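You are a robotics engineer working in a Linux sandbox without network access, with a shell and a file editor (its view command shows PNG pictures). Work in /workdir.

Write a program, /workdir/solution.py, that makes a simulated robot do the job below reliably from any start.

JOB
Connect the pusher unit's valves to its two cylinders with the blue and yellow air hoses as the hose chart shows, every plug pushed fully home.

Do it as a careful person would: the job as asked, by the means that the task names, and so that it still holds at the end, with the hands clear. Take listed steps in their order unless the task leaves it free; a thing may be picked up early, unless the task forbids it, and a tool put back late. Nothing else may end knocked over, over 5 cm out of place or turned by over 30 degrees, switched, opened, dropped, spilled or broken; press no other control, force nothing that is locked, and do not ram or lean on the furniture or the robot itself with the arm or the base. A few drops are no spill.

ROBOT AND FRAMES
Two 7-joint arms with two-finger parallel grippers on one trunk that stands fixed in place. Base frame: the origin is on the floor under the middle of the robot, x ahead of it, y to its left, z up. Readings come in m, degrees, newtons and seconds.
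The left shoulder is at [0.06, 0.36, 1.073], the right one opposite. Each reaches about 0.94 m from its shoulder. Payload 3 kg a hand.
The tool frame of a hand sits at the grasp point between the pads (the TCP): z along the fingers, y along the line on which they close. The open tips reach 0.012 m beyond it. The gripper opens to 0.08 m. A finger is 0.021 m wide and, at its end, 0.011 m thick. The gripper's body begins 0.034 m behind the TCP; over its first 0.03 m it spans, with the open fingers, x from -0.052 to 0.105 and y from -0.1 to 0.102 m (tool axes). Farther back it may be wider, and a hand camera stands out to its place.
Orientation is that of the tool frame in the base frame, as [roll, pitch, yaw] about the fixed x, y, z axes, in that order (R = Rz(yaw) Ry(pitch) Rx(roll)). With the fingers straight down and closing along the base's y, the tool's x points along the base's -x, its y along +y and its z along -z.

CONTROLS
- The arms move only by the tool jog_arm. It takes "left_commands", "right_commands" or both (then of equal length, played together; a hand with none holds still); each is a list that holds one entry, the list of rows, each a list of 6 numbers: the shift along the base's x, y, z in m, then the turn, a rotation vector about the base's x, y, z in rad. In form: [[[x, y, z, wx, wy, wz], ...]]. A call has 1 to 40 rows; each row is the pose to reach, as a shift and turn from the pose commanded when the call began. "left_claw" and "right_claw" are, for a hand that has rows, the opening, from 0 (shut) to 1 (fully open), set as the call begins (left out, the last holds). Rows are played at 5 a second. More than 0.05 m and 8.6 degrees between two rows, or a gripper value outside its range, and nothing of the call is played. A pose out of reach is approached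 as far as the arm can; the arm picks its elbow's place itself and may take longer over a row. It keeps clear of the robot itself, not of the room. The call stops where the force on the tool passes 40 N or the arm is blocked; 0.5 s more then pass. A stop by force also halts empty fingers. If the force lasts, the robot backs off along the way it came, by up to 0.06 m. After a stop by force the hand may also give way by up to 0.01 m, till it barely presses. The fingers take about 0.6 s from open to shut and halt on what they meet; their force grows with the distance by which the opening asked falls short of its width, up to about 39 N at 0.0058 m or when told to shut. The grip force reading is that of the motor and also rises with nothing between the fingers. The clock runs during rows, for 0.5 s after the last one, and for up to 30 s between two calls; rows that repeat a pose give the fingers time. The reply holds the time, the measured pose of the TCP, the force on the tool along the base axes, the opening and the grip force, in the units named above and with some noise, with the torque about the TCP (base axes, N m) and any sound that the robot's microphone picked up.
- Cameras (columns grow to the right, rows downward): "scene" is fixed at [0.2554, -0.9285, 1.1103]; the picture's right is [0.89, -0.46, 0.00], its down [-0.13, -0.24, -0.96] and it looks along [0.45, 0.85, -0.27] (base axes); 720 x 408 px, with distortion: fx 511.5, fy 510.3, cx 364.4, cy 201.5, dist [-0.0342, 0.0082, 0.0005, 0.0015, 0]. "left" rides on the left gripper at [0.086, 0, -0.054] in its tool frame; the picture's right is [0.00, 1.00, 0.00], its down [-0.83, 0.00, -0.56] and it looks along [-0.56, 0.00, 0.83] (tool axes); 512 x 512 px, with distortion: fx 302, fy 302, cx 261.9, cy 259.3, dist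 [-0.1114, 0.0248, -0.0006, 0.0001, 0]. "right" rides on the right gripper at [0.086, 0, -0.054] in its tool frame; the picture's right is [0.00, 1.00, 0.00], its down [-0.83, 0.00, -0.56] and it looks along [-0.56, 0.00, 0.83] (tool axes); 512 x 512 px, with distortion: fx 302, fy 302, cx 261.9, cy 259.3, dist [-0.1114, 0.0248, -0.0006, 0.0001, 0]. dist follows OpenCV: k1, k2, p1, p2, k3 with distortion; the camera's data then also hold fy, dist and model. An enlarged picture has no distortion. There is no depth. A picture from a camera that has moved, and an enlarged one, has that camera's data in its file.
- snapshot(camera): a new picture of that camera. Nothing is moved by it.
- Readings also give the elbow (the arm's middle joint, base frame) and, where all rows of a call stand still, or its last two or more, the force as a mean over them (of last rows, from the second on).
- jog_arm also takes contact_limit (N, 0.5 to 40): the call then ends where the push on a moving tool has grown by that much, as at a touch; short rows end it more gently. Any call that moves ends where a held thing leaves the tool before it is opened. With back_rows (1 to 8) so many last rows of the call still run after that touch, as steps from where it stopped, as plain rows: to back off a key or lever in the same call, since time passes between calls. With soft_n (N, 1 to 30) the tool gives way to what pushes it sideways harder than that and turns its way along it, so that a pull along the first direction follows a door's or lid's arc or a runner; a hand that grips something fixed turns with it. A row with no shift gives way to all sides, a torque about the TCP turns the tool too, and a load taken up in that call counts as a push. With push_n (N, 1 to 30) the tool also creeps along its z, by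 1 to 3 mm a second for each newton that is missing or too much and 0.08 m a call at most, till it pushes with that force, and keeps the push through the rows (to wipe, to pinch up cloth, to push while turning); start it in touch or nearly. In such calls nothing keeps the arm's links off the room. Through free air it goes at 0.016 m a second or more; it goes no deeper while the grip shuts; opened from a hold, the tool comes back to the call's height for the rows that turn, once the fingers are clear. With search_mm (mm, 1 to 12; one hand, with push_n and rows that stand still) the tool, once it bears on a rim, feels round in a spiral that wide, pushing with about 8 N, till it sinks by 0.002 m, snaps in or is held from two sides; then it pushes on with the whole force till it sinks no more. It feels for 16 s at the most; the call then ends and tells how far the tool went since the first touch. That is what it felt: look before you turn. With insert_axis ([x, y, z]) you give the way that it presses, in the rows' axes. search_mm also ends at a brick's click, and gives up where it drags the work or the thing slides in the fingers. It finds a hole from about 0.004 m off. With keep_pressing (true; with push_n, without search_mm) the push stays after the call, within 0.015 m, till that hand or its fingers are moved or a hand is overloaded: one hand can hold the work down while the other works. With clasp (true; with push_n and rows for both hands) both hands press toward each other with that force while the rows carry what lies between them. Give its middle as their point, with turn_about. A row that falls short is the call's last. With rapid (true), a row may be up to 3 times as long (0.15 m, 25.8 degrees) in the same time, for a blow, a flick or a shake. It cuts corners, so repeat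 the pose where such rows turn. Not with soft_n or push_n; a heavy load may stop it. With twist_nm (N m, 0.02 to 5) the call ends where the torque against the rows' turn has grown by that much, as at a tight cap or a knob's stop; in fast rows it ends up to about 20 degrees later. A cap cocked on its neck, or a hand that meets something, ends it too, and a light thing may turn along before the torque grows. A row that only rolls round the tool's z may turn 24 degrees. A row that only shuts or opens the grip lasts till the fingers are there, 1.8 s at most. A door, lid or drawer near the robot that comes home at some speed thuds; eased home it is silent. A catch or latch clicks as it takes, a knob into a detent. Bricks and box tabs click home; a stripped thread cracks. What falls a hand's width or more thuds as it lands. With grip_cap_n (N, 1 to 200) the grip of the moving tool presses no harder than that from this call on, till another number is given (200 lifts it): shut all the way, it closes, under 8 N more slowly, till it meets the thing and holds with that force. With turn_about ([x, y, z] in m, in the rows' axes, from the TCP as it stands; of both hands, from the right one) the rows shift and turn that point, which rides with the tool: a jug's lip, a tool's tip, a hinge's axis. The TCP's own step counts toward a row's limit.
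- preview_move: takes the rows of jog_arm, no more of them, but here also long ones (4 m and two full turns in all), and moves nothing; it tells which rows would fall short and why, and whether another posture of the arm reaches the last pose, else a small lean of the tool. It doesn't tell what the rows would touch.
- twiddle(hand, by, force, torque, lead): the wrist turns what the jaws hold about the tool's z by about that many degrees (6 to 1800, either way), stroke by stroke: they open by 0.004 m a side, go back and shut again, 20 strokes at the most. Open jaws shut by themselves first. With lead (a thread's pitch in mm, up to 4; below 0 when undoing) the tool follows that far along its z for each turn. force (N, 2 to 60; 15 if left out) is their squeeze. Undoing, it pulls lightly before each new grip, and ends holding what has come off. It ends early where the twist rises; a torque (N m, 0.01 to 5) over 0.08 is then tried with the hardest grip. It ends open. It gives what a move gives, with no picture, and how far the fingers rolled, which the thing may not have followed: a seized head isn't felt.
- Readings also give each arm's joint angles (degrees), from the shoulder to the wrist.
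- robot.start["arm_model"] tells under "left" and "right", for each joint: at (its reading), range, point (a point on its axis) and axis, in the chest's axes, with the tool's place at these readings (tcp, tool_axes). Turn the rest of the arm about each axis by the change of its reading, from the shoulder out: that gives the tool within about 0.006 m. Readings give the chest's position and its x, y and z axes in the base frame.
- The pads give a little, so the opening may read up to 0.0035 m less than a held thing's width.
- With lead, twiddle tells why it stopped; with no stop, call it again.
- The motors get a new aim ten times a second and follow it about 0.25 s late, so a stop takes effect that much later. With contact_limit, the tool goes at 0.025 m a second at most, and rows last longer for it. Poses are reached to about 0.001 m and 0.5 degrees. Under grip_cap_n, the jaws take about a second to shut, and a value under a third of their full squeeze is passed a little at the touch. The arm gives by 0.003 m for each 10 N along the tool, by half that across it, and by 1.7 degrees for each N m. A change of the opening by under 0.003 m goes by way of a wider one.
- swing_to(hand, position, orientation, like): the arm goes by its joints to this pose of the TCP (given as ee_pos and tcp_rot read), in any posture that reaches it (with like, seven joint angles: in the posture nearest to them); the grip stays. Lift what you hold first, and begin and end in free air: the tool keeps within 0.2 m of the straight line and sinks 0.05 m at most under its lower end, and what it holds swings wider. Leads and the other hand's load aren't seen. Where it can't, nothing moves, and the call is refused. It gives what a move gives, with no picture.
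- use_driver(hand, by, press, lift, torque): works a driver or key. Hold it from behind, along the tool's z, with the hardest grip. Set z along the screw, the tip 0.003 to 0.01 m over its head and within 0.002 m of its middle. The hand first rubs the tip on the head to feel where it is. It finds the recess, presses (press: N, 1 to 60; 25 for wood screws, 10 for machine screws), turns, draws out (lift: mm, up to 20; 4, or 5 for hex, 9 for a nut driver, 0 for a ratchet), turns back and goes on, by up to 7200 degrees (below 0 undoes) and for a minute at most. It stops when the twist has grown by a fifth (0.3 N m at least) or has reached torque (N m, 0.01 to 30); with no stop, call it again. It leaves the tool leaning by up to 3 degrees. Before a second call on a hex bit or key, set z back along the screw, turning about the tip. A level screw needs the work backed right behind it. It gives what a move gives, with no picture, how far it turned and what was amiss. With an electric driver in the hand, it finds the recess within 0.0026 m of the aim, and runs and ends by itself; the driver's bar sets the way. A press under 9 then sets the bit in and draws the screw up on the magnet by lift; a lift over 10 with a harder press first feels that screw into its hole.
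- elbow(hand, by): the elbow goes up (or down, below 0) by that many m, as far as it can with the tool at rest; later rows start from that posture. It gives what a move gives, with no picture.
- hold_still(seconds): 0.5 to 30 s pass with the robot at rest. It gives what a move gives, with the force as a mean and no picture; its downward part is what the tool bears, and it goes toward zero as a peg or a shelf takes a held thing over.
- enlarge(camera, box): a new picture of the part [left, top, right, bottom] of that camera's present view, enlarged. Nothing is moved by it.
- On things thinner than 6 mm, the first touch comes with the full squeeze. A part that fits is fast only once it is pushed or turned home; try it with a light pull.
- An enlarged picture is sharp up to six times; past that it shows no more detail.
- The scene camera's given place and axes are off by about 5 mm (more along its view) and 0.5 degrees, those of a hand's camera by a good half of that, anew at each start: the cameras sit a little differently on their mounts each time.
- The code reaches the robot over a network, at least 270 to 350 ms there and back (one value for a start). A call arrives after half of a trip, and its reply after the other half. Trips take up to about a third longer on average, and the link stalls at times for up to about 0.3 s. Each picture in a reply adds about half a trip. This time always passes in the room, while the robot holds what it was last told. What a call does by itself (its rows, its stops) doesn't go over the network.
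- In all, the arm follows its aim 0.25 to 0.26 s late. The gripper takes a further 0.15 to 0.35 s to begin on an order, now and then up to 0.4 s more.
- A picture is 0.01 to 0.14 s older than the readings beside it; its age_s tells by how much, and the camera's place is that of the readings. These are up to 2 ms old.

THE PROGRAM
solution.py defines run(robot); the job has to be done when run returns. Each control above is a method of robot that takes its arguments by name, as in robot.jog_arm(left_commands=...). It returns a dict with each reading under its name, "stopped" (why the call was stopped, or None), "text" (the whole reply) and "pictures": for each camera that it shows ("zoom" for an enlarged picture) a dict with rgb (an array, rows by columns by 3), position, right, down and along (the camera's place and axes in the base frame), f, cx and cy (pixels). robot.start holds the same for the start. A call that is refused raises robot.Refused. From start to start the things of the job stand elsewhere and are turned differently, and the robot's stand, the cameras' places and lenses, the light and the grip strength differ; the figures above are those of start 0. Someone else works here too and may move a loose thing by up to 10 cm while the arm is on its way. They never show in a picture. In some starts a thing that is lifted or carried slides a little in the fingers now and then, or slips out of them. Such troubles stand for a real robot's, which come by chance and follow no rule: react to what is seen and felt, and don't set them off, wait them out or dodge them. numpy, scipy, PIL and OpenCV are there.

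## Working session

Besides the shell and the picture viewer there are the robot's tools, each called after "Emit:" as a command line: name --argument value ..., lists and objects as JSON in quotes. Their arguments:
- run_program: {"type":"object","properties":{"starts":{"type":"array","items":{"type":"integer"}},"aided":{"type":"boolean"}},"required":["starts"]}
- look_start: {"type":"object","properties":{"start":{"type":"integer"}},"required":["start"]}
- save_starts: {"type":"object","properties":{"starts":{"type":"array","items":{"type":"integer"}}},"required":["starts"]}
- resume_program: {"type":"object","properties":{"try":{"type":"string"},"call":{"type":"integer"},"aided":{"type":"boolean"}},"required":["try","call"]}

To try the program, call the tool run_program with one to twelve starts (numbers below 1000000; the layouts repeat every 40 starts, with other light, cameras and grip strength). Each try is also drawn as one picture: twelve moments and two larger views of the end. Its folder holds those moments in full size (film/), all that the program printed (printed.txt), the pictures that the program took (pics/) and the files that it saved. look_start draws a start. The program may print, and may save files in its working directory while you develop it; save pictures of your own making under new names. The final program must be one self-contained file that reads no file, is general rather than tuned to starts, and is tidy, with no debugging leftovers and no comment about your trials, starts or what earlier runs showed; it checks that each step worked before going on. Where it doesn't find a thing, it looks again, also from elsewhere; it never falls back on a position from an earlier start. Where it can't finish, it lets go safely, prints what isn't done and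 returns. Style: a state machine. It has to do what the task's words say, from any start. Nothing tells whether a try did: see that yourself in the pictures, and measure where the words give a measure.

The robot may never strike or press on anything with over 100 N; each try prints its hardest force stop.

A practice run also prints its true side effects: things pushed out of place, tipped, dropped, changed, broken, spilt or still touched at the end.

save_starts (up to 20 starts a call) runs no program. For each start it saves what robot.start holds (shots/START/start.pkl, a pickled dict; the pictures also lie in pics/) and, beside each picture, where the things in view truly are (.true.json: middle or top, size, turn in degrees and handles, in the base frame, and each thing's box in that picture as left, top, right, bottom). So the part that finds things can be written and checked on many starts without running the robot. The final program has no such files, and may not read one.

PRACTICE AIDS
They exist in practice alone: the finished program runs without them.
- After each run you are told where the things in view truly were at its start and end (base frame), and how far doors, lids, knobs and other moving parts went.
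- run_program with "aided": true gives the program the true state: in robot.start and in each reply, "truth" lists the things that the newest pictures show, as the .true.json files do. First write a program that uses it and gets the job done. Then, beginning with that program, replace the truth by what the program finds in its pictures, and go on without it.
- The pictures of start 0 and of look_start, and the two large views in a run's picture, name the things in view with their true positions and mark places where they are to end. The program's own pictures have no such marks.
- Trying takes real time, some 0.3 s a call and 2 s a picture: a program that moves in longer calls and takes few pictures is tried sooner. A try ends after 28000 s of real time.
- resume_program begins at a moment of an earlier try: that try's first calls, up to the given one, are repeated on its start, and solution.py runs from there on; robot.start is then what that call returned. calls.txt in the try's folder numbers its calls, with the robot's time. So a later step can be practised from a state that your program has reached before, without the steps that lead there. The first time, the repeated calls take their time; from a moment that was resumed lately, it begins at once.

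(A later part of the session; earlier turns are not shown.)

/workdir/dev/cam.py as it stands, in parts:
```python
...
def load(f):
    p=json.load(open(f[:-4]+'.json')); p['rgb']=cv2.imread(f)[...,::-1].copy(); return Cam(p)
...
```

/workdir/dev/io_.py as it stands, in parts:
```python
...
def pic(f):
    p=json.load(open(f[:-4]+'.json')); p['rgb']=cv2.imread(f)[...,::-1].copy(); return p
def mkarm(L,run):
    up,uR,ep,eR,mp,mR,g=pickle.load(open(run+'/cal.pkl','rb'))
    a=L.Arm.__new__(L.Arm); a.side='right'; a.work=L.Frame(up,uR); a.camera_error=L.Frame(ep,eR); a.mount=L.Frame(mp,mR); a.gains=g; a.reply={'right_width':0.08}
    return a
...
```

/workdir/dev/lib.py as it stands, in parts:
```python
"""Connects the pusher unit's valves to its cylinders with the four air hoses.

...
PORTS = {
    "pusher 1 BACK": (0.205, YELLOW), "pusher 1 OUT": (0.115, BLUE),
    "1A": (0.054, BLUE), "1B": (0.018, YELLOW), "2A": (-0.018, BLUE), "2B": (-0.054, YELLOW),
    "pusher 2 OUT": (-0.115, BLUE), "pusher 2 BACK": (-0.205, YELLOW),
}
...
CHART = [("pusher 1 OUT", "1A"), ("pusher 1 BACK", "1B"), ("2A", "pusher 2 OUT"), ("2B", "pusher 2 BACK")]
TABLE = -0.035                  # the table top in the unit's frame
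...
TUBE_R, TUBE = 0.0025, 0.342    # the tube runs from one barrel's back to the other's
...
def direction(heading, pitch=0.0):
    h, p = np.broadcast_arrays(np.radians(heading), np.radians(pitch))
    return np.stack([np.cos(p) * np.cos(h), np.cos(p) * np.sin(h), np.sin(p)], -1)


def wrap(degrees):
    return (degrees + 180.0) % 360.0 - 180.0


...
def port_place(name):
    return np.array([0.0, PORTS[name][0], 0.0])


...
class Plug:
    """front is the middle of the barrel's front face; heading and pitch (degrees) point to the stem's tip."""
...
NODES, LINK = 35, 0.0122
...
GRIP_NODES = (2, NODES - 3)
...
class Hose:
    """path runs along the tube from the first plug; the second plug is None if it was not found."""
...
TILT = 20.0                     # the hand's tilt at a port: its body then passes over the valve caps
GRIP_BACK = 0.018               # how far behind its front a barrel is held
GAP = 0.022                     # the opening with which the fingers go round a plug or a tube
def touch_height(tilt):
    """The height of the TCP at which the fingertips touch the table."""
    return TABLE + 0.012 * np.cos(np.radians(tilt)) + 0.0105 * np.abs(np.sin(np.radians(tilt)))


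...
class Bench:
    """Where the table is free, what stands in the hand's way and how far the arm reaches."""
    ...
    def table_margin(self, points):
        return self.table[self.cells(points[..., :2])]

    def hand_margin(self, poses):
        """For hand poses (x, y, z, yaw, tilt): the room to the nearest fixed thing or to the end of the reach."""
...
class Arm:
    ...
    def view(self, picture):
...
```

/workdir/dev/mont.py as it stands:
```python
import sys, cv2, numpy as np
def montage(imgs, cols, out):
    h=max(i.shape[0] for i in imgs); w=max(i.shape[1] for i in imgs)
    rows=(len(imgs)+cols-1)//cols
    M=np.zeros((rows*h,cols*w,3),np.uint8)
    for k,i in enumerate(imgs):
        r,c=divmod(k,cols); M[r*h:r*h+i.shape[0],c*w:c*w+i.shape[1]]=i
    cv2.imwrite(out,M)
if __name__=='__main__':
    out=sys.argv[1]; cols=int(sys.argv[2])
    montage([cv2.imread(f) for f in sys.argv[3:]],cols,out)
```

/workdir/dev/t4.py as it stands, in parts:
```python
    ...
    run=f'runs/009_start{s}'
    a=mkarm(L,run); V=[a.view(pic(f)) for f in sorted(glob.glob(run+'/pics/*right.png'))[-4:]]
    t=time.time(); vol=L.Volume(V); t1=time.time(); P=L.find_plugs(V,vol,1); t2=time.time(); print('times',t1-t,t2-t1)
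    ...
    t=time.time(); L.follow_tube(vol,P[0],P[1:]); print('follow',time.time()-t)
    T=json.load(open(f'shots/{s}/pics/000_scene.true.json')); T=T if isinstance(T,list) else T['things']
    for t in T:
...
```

View /workdir/dev/m.png

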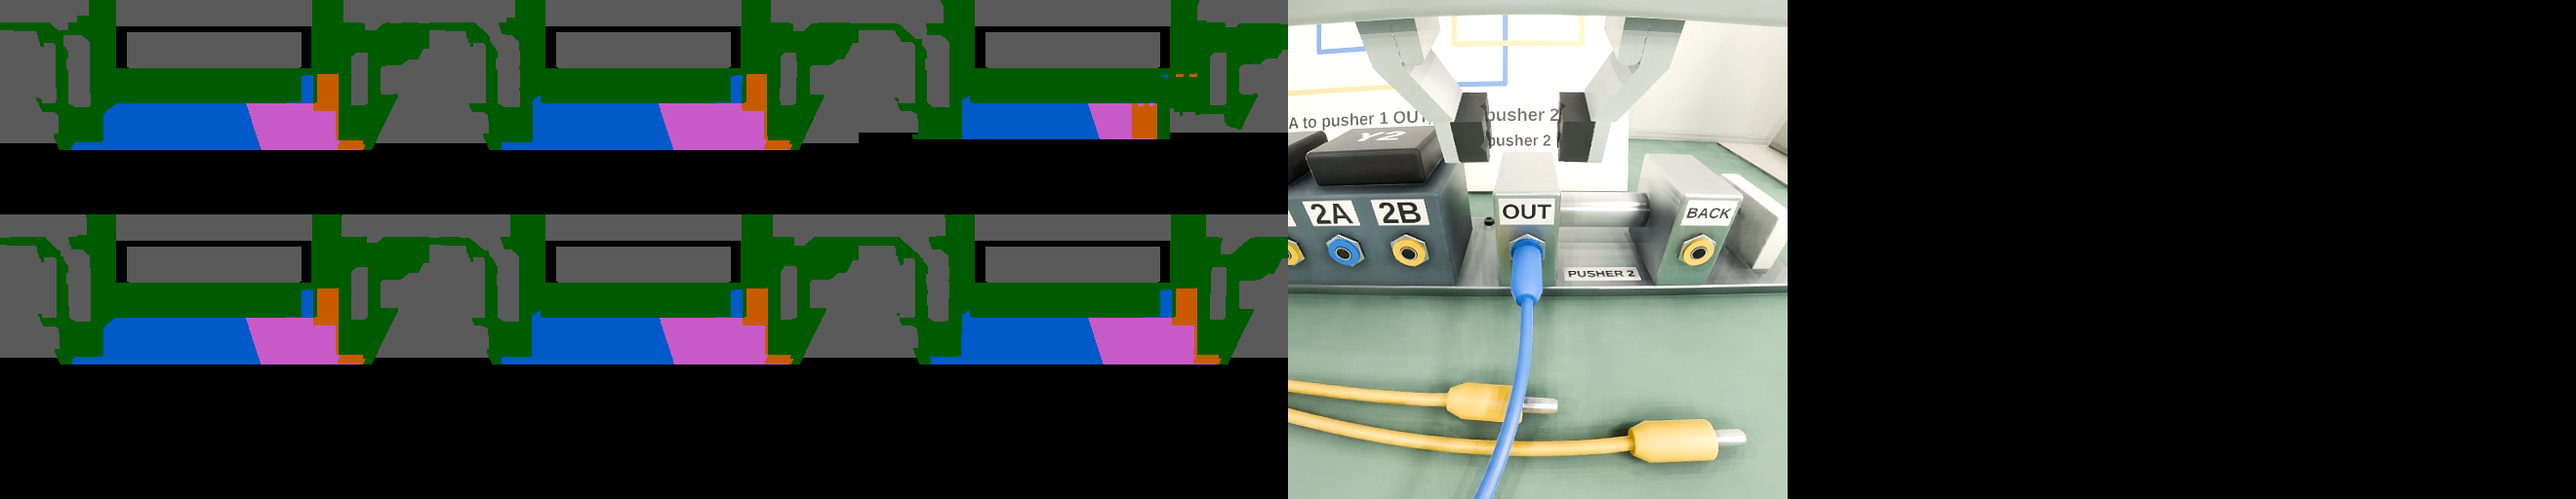

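```bash
cd /workdir; cat > dev/build.sh <<'E'
#!/bin/bash
cd /workdir; cat src/a_head.py src/b_view.py src/b[2-9]*.py src/c_arm.py $(ls src/d*.py 2>/dev/null) > dev/lib.py
E
bash dev/build.sh; python3 dev/t5.py
```

```text
0.04 [-0.132  0.086] [-180. -271.]
   anchor err 0.0
0.06 [-0.129  0.106] [-180. -259.]
   anchor err 0.0
0.08 [-0.124  0.13 ] [180.  71.]
   anchor err 0.0
0.12 [-0.132  0.15 ] [180.  62.]
   anchor err 0.0
0.2 [-0.21   0.155] [180.  96.]
   anchor err 0.0
1.8021082878112793
```

View /workdir/dev/m.png

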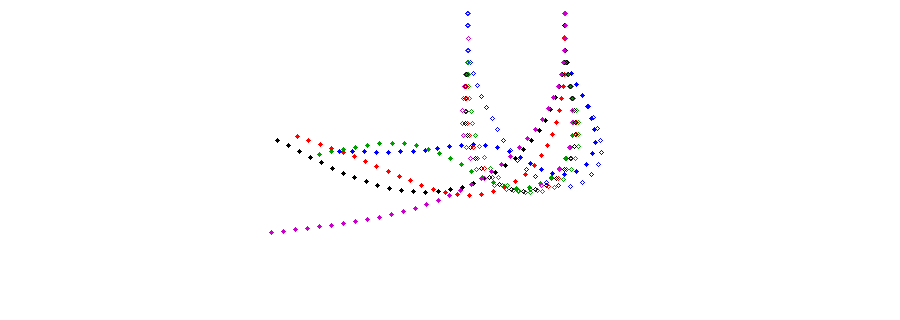

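```bash
cd /workdir; cat > src/b4_plan.py <<'E'


# ---------------------------------------------------------------- choosing the next step

SLACK_LENGTH = 0.12             # the length over which the table's friction outweighs the tube's stiffness
PLUG_FRICTION = 3.0             # a plug drags so many times harder than a like length of tube
HALF_NODES = np.arange(2 * NODES - 1) / 2
THICKNESS = np.interp(np.minimum(HALF_NODES, HALF_NODES[::-1]), [0, 0.5, 2.5, 3.5], [0.006, 0.007, 0.007, TUBE_R])
PARTNER = {a: b for pair in CHART for a, b in (pair, pair[::-1])}


def link_angles(nodes):
    steps = np.diff(nodes, axis=-2)
    return np.unwrap(np.arctan2(steps[..., 1], steps[..., 0]), axis=-1)


def drag(nodes, held, track, anchored, aloft):
    """Where a springy hose on a rough table goes when one of its nodes is led along a track.

    held and track have one entry for each trial: the node's index, and its places and turns (x, y, degrees;
    NaN for a free turn). anchored: the first plug is in a port. aloft: so many nodes are lifted on either side.
    """
    index, links = np.arange(NODES), np.arange(NODES - 1)
    lever = LINK * ((links < index[:, None]).astype(float) - (links < held[:, None, None]))
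    bends = np.diff(np.eye(NODES - 1), axis=0)
    springs = bends.T @ (np.where((links[:-1] < 2) | (links[:-1] > NODES - 5), 30, 1)[:, None] * bends) / LINK
    friction = np.where((index < 4) | (index > NODES - 5), PLUG_FRICTION, 1.0) * LINK / SLACK_LENGTH ** 3
    friction = friction * np.where((np.abs(index - held[:, None]) < aloft) | (anchored & (index < 11)), 0.05, 1.0)
    fixed = anchored & (index < 4)
    friction[:, fixed] = 1e5
    gripped = (links == held[:, None]) | (links == held[:, None] - 1)
    first_angles = link_angles(nodes)
    angles = np.tile(first_angles, (len(held), 1))
    before = nodes
    for point in np.swapaxes(track, 0, 1):
        place, swing = point[:, None, :2], np.radians(point[:, 2:])
        clamp = 1e4 * gripped * np.isfinite(swing)
        slide = 0.02
        now = place + lever @ np.stack([np.cos(angles), np.sin(angles)], -1)
        for _ in range(4):
            weighted = np.swapaxes(lever * (friction / (slide + 0.001))[..., None], 1, 2)
            pull = weighted @ (now - before)
            slope = (pull[..., 1] * np.cos(angles) - pull[..., 0] * np.sin(angles) + angles @ springs
                     + clamp * (angles - first_angles - np.nan_to_num(swing)))
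            curve = (weighted @ lever) * np.cos(angles[:, None] - angles[..., None]) + springs
            curve[:, links, links] += clamp + 3.0
            angles = angles - np.clip(np.linalg.solve(curve, slope[..., None])[..., 0], -0.6, 0.6)
            now = place + lever @ np.stack([np.cos(angles), np.sin(angles)], -1)
            slide = np.linalg.norm(now - before, axis=-1)
        before = np.where(fixed[:, None], nodes, now)
    return now


def table_poses(places, yaw, tilt):
    """Hand poses with the fingertips on the table."""
    return np.stack(np.broadcast_arrays(places[..., 0], places[..., 1], touch_height(tilt), yaw, tilt), -1)


def beside(poses, points):
    """How far points lie ahead of the hand and to its left."""
    offsets = points - poses[..., None, :2]
    ahead = direction(poses[..., None, 3])
    return (offsets * ahead[..., :2]).sum(-1), offsets[..., 1] * ahead[..., 0] - offsets[..., 0] * ahead[..., 1]


def finger_margin(poses, layouts, opening, hose=None, node=None):
    """The room between the fingers' footprint and the hoses, but for the piece around the node that they take."""
    points = np.repeat(layouts, 2, axis=-2)
    points = (points[..., 1:, :] + points[..., :-1, :]) / 2
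    ahead, left = beside(poses[:, None], points)
    over = np.stack([np.abs(ahead) - 0.013, np.abs(left) - opening / 2 - 0.0115])
    room = np.hypot(*np.maximum(over, 0)) + np.minimum(over.max(0), 0) - THICKNESS - 0.001
    if hose is not None:
        room[:, hose] += np.abs(HALF_NODES - np.reshape(node, (-1, 1))) < 4
    return room.min((1, 2))


@dataclass
class Step:
    """The fingers go down at grip, to a node of the hose. They then bring its plug to the port (connect),
    carry the node to the goal (shift) or sweep, shut, along the table to the goal (rake)."""
    kind: str
    hose: Hose
    node: int
    grip: np.ndarray
    goal: np.ndarray = None
    port: str = None
    worth: float = 0.0


class Planner:
    """Weighs the possible steps by how well the plugs that are still loose could be gripped afterwards."""

    def __init__(self, bench, hoses, setbacks, rng):
        self.bench, self.hoses, self.setbacks, self.rng = bench, hoses, setbacks, rng
        nodes = np.array([hose.nodes() for hose in hoses])
        self.layout, self.lying = nodes[..., :2], nodes[..., 2] < TABLE + 0.016
        self.ports = [hose.ports for hose in hoses]
        self.trouble_now = self.trouble(self.layout[None], self.ports)[0]
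        self.stuck = [hose.doubtful or not all(hose.plugs) for hose in hoses]

    def grip_margin(self, poses, layouts, hose, node):
        return np.minimum.reduce([self.bench.hand_margin(poses), self.bench.table_margin(poses) - 0.006,
                                  finger_margin(poses, layouts, GAP, hose, node)])

    @staticmethod
    def plug_poses(nodes, node, port):
        """The grip on a plug. If the other end is in a port, the yaw is counted along the hose, so that turning
        the hand back to 0 makes a plain loop to the partner port."""
        angles = np.degrees(link_angles(nodes))
        if port:
            yaw = angles[:, -1] - angles[:, 0] + 180 * np.sign(PORTS[PARTNER[port]][0] - PORTS[port][0])
        else:
            yaw = wrap(angles[:, 0] + 180 if node == GRIP_NODES[0] else angles[:, -1])
        return table_poses(nodes[:, node], yaw, TILT)

    def trouble(self, layouts, ports):
        """About how many steps of tidying each layout needs."""
        total = 2.0 * np.maximum(0.004 - self.bench.table_margin(layouts), 0).sum((1, 2))
        for k, ends in enumerate(ports):
            margins = np.array([self.grip_margin(self.plug_poses(layouts[:, k], node, ends[0]), layouts, k, node)
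                                for node, port in zip(GRIP_NODES, ends) if not port]).reshape(-1, len(layouts))
            needs = 0.5 - 0.5 * np.tanh((margins - 0.002) / 0.009) + np.clip(-7 * margins, 0, 1.5)
            if len(needs) == 1:
                total += needs[0]
            elif len(needs) == 2:
                total += 1.4 * needs.min(0) + 0.15 * needs.max(0)
        return total

    def failures(self, kind, poses):
        """How often a step of this kind has gone wrong at these places."""
        return sum((np.linalg.norm(poses[..., :2] - step.grip[:2], axis=-1) < 0.012) * 1.0
                   for step in self.setbacks if step.kind == kind) + np.zeros(poses.shape[:-1])

    def connections(self):
        filled = {port for ends in self.ports for port in ends}
        for k, hose in enumerate(self.hoses):
            seated = hose.ports[0]
            if seated:
                ports = [] if hose.doubtful or PARTNER[seated] in filled else [PARTNER[seated]]
            else:
                ports = [port for pair in CHART for port in pair
                         if PORTS[port][1] == hose.colour and not filled & set(pair)]
            for end, node in enumerate(GRIP_NODES):
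                if not hose.plugs[end] or hose.ports[end] or not ports:
                    continue
                grip = self.plug_poses(self.layout[None, k], node, seated)[0]
                if not self.lying[k, node] or self.failures("connect", grip) > 1:
                    self.stuck[k] = True
                elif self.grip_margin(grip[None], self.layout[None], k, node)[0] > 0:
                    yield from (self.connection(k, node, grip, port) for port in ports)

    def connection(self, k, node, grip, port):
        seated = self.ports[k][0]
        y = PORTS[port][0]
        track = np.r_[np.linspace([*grip[:2], 0], [-STANDOFF - GRIP_BACK, y, -grip[3]], 8)[1:], [[-GRIP_BACK, y, -grip[3]]]]
        nodes = drag(self.layout[k], np.array([node]), track[None], bool(seated), 9)[0]
        layout, ports = self.layout.copy(), list(self.ports)
        layout[k] = nodes if seated or node == GRIP_NODES[0] else nodes[::-1]
        ports[k] = (seated, port) if seated else (port, None)
        worth = (1.0 if seated else 1.0 + FIRST_BONUS) + self.trouble_now - self.trouble(layout[None], ports)[0]
        worth -= 0.5 * self.failures("connect", grip) + 0.5 * np.linalg.norm(track[-1, :2] - grip[:2])
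        return Step("connect", self.hoses[k], node, grip, port=port, worth=worth)

    def best(self, kind, k, nodes, grips, goals, layouts):
        """The best of these ways to tidy; k and nodes tell where each one takes hold."""
        moved = np.linalg.norm(layouts - self.layout, axis=-1)
        anchors = np.array([bool(ends[0]) for ends in self.ports])
        kink = np.degrees(np.abs(np.diff(link_angles(layouts), axis=-1)).max(-1) * (moved.max(-1) > 0)).max(-1)
        worth = (self.trouble_now - self.trouble(layouts, self.ports) - 0.5 * self.failures(kind, grips)
                 - 1.2 * np.linalg.norm(goals - grips, axis=1, ord=None, keepdims=False) * 0
                 - 1.2 * np.linalg.norm(goals[:, :2] - grips[:, :2], axis=1) - np.abs(goals[:, 3] - grips[:, 3]) / 600
                 - 0.03 * np.maximum(kink - 25, 0) - 300 * moved[:, anchors, :4].max((1, 2), initial=0)
                 + 0.8 * (np.clip(moved[:, self.stuck][..., GRIP_NODES].max(-1) / 0.05, 0, 1)).max(-1, initial=0))
        i = np.argmax(worth)
        return Step(kind, self.hoses[k[i]], nodes[i], grips[i], goals[i], worth=worth[i])

    def shifts(self, k, count=500):
        """Carries a plug or a piece of tube of hose k to another place."""
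        hose, line = self.hoses[k], self.layout[k]
        seated = hose.ports[0]
        plug_nodes = [node for node, plug in zip(GRIP_NODES, hose.plugs) if plug and not plug.port]
        holds = [(node, 0.0) for node in range(12 if seated else 6, NODES - 6) if all(hose.plugs) or node < len(hose.path) // 2]
        holds += [(node, tilt) for node in plug_nodes for tilt in (0.0, TILT) for _ in range(3)]
        if not holds:
            return
        nodes, tilts = np.repeat(holds, 2, axis=0).T
        nodes = nodes.astype(int)
        along = line[nodes + 1] - line[nodes - 1]
        yaws = wrap(np.degrees(np.arctan2(along[:, 1], along[:, 0])) + 180 * (np.arange(len(nodes)) % 2))
        grips = table_poses(line[nodes], yaws, tilts)
        margins = self.grip_margin(grips, self.layout[None], k, nodes)
        usable = np.flatnonzero((margins > np.where(np.isin(nodes, plug_nodes), 0, 0.002)) & self.lying[k, nodes])
        if not len(usable):
            return
        picks = self.rng.choice(usable, 6 * count)
        nodes, grips = nodes[picks], grips[picks]
        goals = grips + self.rng.standard_normal(grips.shape) * [0.06, 0.08, 0, 35, 0]
        others = np.delete(self.layout, k, axis=0)[None]
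        good = (self.bench.hand_margin(goals) > 0.002) & (self.bench.table_margin(goals) > 0.02)
        if others.size:
            good &= finger_margin(goals, others, GAP) > 0.002
        if seated:
            good &= np.linalg.norm(goals[:, :2] - line[3], axis=1) < 0.9 * LINK * (nodes - 3)
        nodes, grips, goals = nodes[good][:count], grips[good][:count], goals[good][:count]
        if len(nodes):
            track = np.linspace(np.c_[grips[:, :2], 0 * nodes], np.c_[goals[:, :2], goals[:, 3] - grips[:, 3]], 4, axis=1)
            track = np.concatenate([track[:, 1:], track[:, -1:] * [1, 1, np.nan]], 1)
            layouts = np.repeat(self.layout[None], len(nodes), 0)
            layouts[:, k] = drag(line, nodes, track, bool(seated), 3)
            yield self.best("shift", np.full(len(nodes), k), nodes, grips, goals, layouts)

    def rakes(self, count=250):
        """Sweeps whatever lies in the way of the shut fingers toward the robot."""
        open_hoses = [k for k, ends in enumerate(self.ports) if not all(ends)]
        k, nodes = self.rng.choice(open_hoses, 8 * count), self.rng.integers(1, NODES - 1, 8 * count)
        yaws = self.rng.uniform(-25, 25, len(k))
        grips = table_poses(self.layout[k, nodes] + self.rng.uniform(0.018, 0.03, (len(k), 1)) * direction(yaws)[:, :2],
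                            yaws, TILT)
        lengths = self.rng.uniform(0.05, 0.18, len(k))
        goals = table_poses(grips[:, :2] - lengths[:, None] * direction(yaws)[:, :2], yaws, TILT)
        good = (self.lying[k, nodes] & (finger_margin(grips, self.layout[None], 0.0) > 0)
                & (self.bench.table_margin(goals) > 0.03)
                & (self.bench.hand_margin(np.linspace(grips, goals, 8)).min(0) > 0))
        k, nodes, grips, goals, lengths = (values[good][:count] for values in (k, nodes, grips, goals, lengths))
        layouts = np.repeat(self.layout[None], len(k), 0)
        good = np.ones(len(k), bool)
        for j, line in enumerate(self.layout):
            ahead, left = beside(grips, line)
            depth = np.where((np.abs(left) < 0.0125) & (ahead < 0), ahead + lengths[:, None] + 0.009, -1)
            hit = np.flatnonzero(depth.max(1) > 0)
            if all(self.ports[j]):
                good[hit] = False
            elif len(hit):
                held = depth[hit].argmax(1)
                ends = line[held] - depth[hit, held, None] * direction(grips[hit, 3])[:, :2]
                track = np.linspace(np.c_[line[held], held * np.nan], np.c_[ends, held * np.nan], 5, axis=1)[:, 1:]
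                layouts[hit, j] = drag(line, held, track, bool(self.ports[j][0]), 0)
                good[hit] &= (held > 3) & (held < NODES - 4) & self.lying[j, held]
        if good.any():
            yield self.best("rake", k[good], nodes[good], grips[good], goals[good], layouts[good])

    def choose(self, patience):
        """The most worthwhile step. Without patience, a connection is made whenever there is one to make."""
        connect = max(self.connections(), key=lambda step: step.worth, default=None)
        if connect and not (patience and (self.trouble_now > 0.7 or any(self.stuck))):
            return connect
        tidying = [step for k, ends in enumerate(self.ports) if not all(ends) for step in self.shifts(k)]
        tidy = max(tidying + list(self.rakes()), key=lambda step: step.worth, default=None)
        return tidy if not connect or tidy and tidy.worth > max(connect.worth - TIDY_EDGE, 0.45) else connect


FIRST_BONUS, TIDY_EDGE = 0.3, 0.3
E
sed -i 's|^GAP = 0.022 .*|&\nSTANDOFF = 0.055                # how far before its port a carried plug is lined up|' src/b3_bench.py
sed -i '/ord=None, keepdims=False/d' src/b4_plan.py
bash dev/build.sh
cat > dev/t6.py <<'E'
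# offline rehearsal of the planner with its own hose model
import sys,time,json,pickle; sys.path.insert(0,'/workdir/dev')
import lib as L, numpy as np, cv2, glob
from io_ import *
run='runs/009_start5'; a=mkarm(L,run); V=[a.view(pic(f)) for f in sorted(glob.glob(run+'/pics/*right.png'))[-4:]]
def mkhose(n,colour,ports):
    n=np.c_[n,np.full(len(n),L.TABLE+0.004)]
    def plug(q,port):
        d=q[0]-q[3]; h=np.degrees(np.arctan2(d[1],d[0]))
        return L.Plug(colour,q[2]+0.018*L.direction(h),h,port=port) if not port else L.Plug(colour,L.port_place(port),0.,port=port)
    return L.Hose((plug(n,ports[0]),plug(n[::-1],ports[1])),n[3:-3],0)
def layout(s):
    T=json.load(open(f'shots/{s}/pics/000_scene.true.json')); T=T if isinstance(T,list) else T['things']
    py=[t for t in T if t['name']=='guide pillar'][0]['centre'][1]
    u=np.array([0.7955,py-0.405]); H=[]
    for i,t in enumerate(T):
        if t['name'].endswith('air hose'):
            p=np.array(T[i+1]['centre'][:2])-u; q=np.array(T[i+2]['centre'][:2])-u; m=np.array(t['centre'][:2])-u
            c=(p+q)/2; mid=c+(m-c)*1.5; tt=np.linspace(-0.04,1.04,L.NODES)[:,None]
            n=p+(q-p)*tt+4*tt*(1-tt)*(mid-c)
            H.append(mkhose(n,0 if 'blue' in t['name'] else 1,(None,None)))
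    return u,H
def apply(P,st,rng):
    k=[i for i,h in enumerate(P.hoses) if h is st.hose][0]; lay=P.layout.copy(); ports=[list(p) for p in P.ports]
    L.SLACK_LENGTH=rng.uniform(0.09,0.15)
    if st.kind=='connect':
        y=L.PORTS[st.port][0]; g=st.grip; seated=ports[k][0]
        tr=np.r_[np.linspace([*g[:2],0],[-0.073,y,-g[3]],8)[1:],[[-0.018,y,-g[3]]]]
        n=L.drag(lay[k],np.array([st.node]),tr[None],bool(seated),9)[0]
        lay[k]=n if seated or st.node==2 else n[::-1]; ports[k]=[seated,st.port] if seated else [st.port,None]
    elif st.kind=='shift':
        tr=np.linspace([*st.grip[:2],0],[*st.goal[:2],st.goal[3]-st.grip[3]],7)[1:]; tr=np.r_[tr,tr[-1:]*[1,1,np.nan]]
        lay[k]=L.drag(lay[k],np.array([st.node]),tr[None],bool(ports[k][0]),3)[0]
    else:
        ln=np.linalg.norm(st.goal[:2]-st.grip[:2])
        for j,line in enumerate(P.layout):
            ah,le=L.beside(st.grip,line); d=np.where((abs(le)<0.0125)&(ah<0),ah+ln+0.009,-1)
            if d.max()>0:
                h=d.argmax(); e=line[h]-d[h]*L.direction(st.grip[3])[:2]
                lay[j]=L.drag(line,np.array([h]),np.linspace([*line[h],np.nan],[*e,np.nan],7)[None,1:],bool(ports[j][0]),0)[0]
    L.SLACK_LENGTH=0.12
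    return [mkhose(lay[i],P.hoses[i].colour,ports[i]) for i in range(len(lay))]
def sketch(P,st,sc=420):
    im=np.full((int(0.32*sc),int(0.9*sc),3),235,np.uint8); px=lambda p:(int((0.45-p[1])*sc),int((0.03-p[0])*sc))
    cv2.rectangle(im,px((0.03,0.29)),px((0,-0.29)),(90,90,90),-1); cv2.line(im,px((-0.254,.45)),px((-0.254,-.45)),(0,0,0))
    for h,n in zip(P.hoses,P.layout):
        c=[(200,90,0),(0,170,220)][h.colour]; cv2.polylines(im,[np.array([px(p) for p in n])],False,c,2)
        for a,b in ((1,3),(-2,-4)): cv2.line(im,px(n[a]),px(n[b]),c,5)
    if st:
        e=st.goal if st.goal is not None else L.port_place(st.port)
        cv2.arrowedLine(im,px(st.grip),px(e),(0,0,255),1,tipLength=0.1); cv2.putText(im,f'{st.kind} {st.worth:.2f} T{P.trouble_now:.2f}',(3,im.shape[0]-4),0,0.4,(0,0,0))
    return im
def rehearse(s,ims=None):
    u,H=layout(s); rng=np.random.default_rng(s); log=''; tid=0
    for it in range(22):
        filled=[p for h in H for p in h.ports if p]
        if len(filled)==8: break
        B=L.Bench(V,np.array([0.06-u[0],-0.36-u[1],0.2975]),filled)
        P=L.Planner(B,H,[],rng); st=P.choose(tid<3)
        if ims is not None: ims.append(sketch(P,st))
        if st is None: log+='!'; break
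        tid=0 if st.kind=='connect' else tid+1
        log+=(('2' if st.hose.ports[0] else '1') if st.kind=='connect' else st.kind[0]); H=apply(P,st,rng)
    return log
if __name__=='__main__':
    ims=[]
    for s in map(int,sys.argv[1:]):
        t=time.time(); print(s,rehearse(s,ims),round(time.time()-t,1),flush=True)
        while len(ims)%5: ims.append(ims[-1]*0)
    montage(ims,5,'dev/m.png')
E
python3 dev/t6.py 2 19 21
```

```text
Traceback (most recent call last):
  File "/workdir/dev/t6.py", line 68, in <module>
    t=time.time(); print(s,rehearse(s,ims),round(time.time()-t,1),flush=True)
                           ~~~~~~~~^^^^^^^
  File "/workdir/dev/t6.py", line 54, in rehearse
    u,H=layout(s); rng=np.random.default_rng(s); log=''; tid=0
        ~~~~~~^^^
  File "/workdir/dev/t6.py", line 14, in layout
    py=[t for t in T if t['name']=='guide pillar'][0]['centre'][1]
       ~~~~~~~~~~~~~~~~~~~~~~~~~~~~~~~~~~~~~~~~~~~^^^
IndexError: list index out of range
```

View /workdir/dev/m.png

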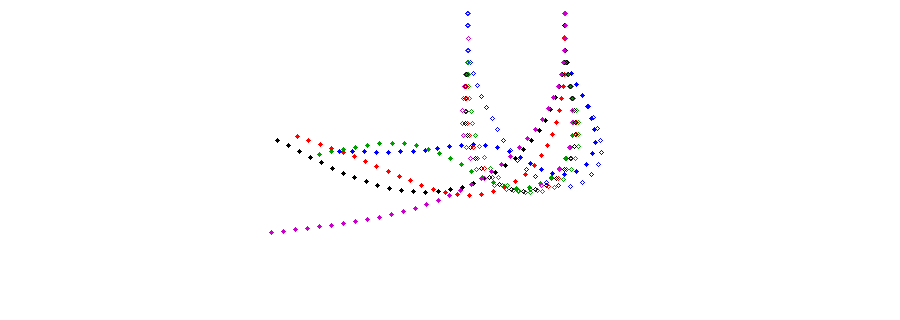

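```bash
cd /workdir; python3 - <<'E'
import json,glob
for s in range(40):
    py=None; n=0
    for f in sorted(glob.glob(f'shots/{s}/pics/*.true.json')):
        T=json.load(open(f)); T=T if isinstance(T,list) else T['things']
        for t in T:
            if t['name']=='guide pillar': py=t['centre'][1]
        n=max(n,sum('air hose' in t['name'] for t in T))
    print(s,py,n,end=' | ')
E
cat dev/base.py | head -30
```

```text
0 0.225 4 | 1 0.225 4 | 2 None 4 | 3 0.275 4 | 4 0.225 4 | 5 0.225 4 | 6 0.225 4 | 7 0.275 4 | 8 0.225 4 | 9 0.225 4 | 10 None 4 | 11 0.225 4 | 12 0.225 4 | 13 0.225 4 | 14 0.225 4 | 15 0.225 4 | 16 0.225 4 | 17 0.275 4 | 18 0.225 4 | 19 0.275 4 | 20 0.225 4 | 21 0.225 4 | 22 0.225 4 | 23 0.225 4 | 24 0.225 4 | 25 0.225 4 | 26 0.225 4 | 27 0.225 4 | 28 0.275 4 | 29 0.275 4 | 30 0.225 4 | 31 0.275 4 | 32 None 4 | 33 0.225 4 | 34 0.225 4 | 35 0.225 4 | 36 0.225 4 | 37 0.225 4 | 38 0.225 4 | 39 0.275 4 | import pickle, time
import numpy as np
from scipy.spatial.transform import Rotation as Rot

def rot(rpy): return Rot.from_euler('xyz', rpy, degrees=True).as_matrix()
def toolR(yaw=0.0, tilt=0.0):
    # fingers down, leaning forward by tilt, about z by yaw
    return Rot.from_euler('z', yaw, degrees=True).as_matrix() @ Rot.from_euler('y', -tilt, degrees=True).as_matrix() @ np.diag([-1.,1,-1])

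class Arm:
    def __init__(s, robot, side):
        s.r=robot; s.side=side; s.last=robot.start
        s.p=np.array(robot.start[side+'_ee_pos']); s.R=rot(robot.start[side+'_tcp_rot'])
    def go(s,p,R=None,claw=None,step=0.04,astep=7.5,hold=0,**kw):
        p=np.array(p,float); R=s.R if R is None else R
        d=p-s.p; w=Rot.from_matrix(R@s.R.T).as_rotvec()
        n=int(max(1,np.ceil(np.linalg.norm(d)/step),np.ceil(np.degrees(np.linalg.norm(w))/astep)))
        rows=[list(np.r_[d,w]*(k+1)/n) for k in range(n)]
        rows+= [rows[-1]]*hold
        a={s.side+'_commands':[rows]}
        if claw is not None: a[s.side+'_claw']=claw
        t=time.time()
        r=s.r.jog_arm(**a,**kw)
        s.p=p; s.R=R; s.last=r
        print(s.side,'go',np.round(p,4),'->',r[s.side+'_ee_pos'],r[s.side+'_tcp_rot'],'F',r[s.side+'_wrist_force'],'w',r[s.side+'_width'],'stop',r['stopped'],'pics',list(r.get('pictures',{})),'clock',r['clock'],'real %.1f'%(time.time()-t))
        return r
```

```bash
cd /workdir; sed -i "s|py=\[t for t in T if t\['name'\]=='guide pillar'\]\[0\]\['centre'\]\[1\]|py=([t['centre'][1] for t in T if t['name']=='guide pillar']+[0.275])[0]|" dev/t6.py; python3 dev/t6.py 2 19 21
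```

```text
2 s1r122121! 6.7
19 s1rs211122s2 11.7
21 rs1122121r2 5.2
```

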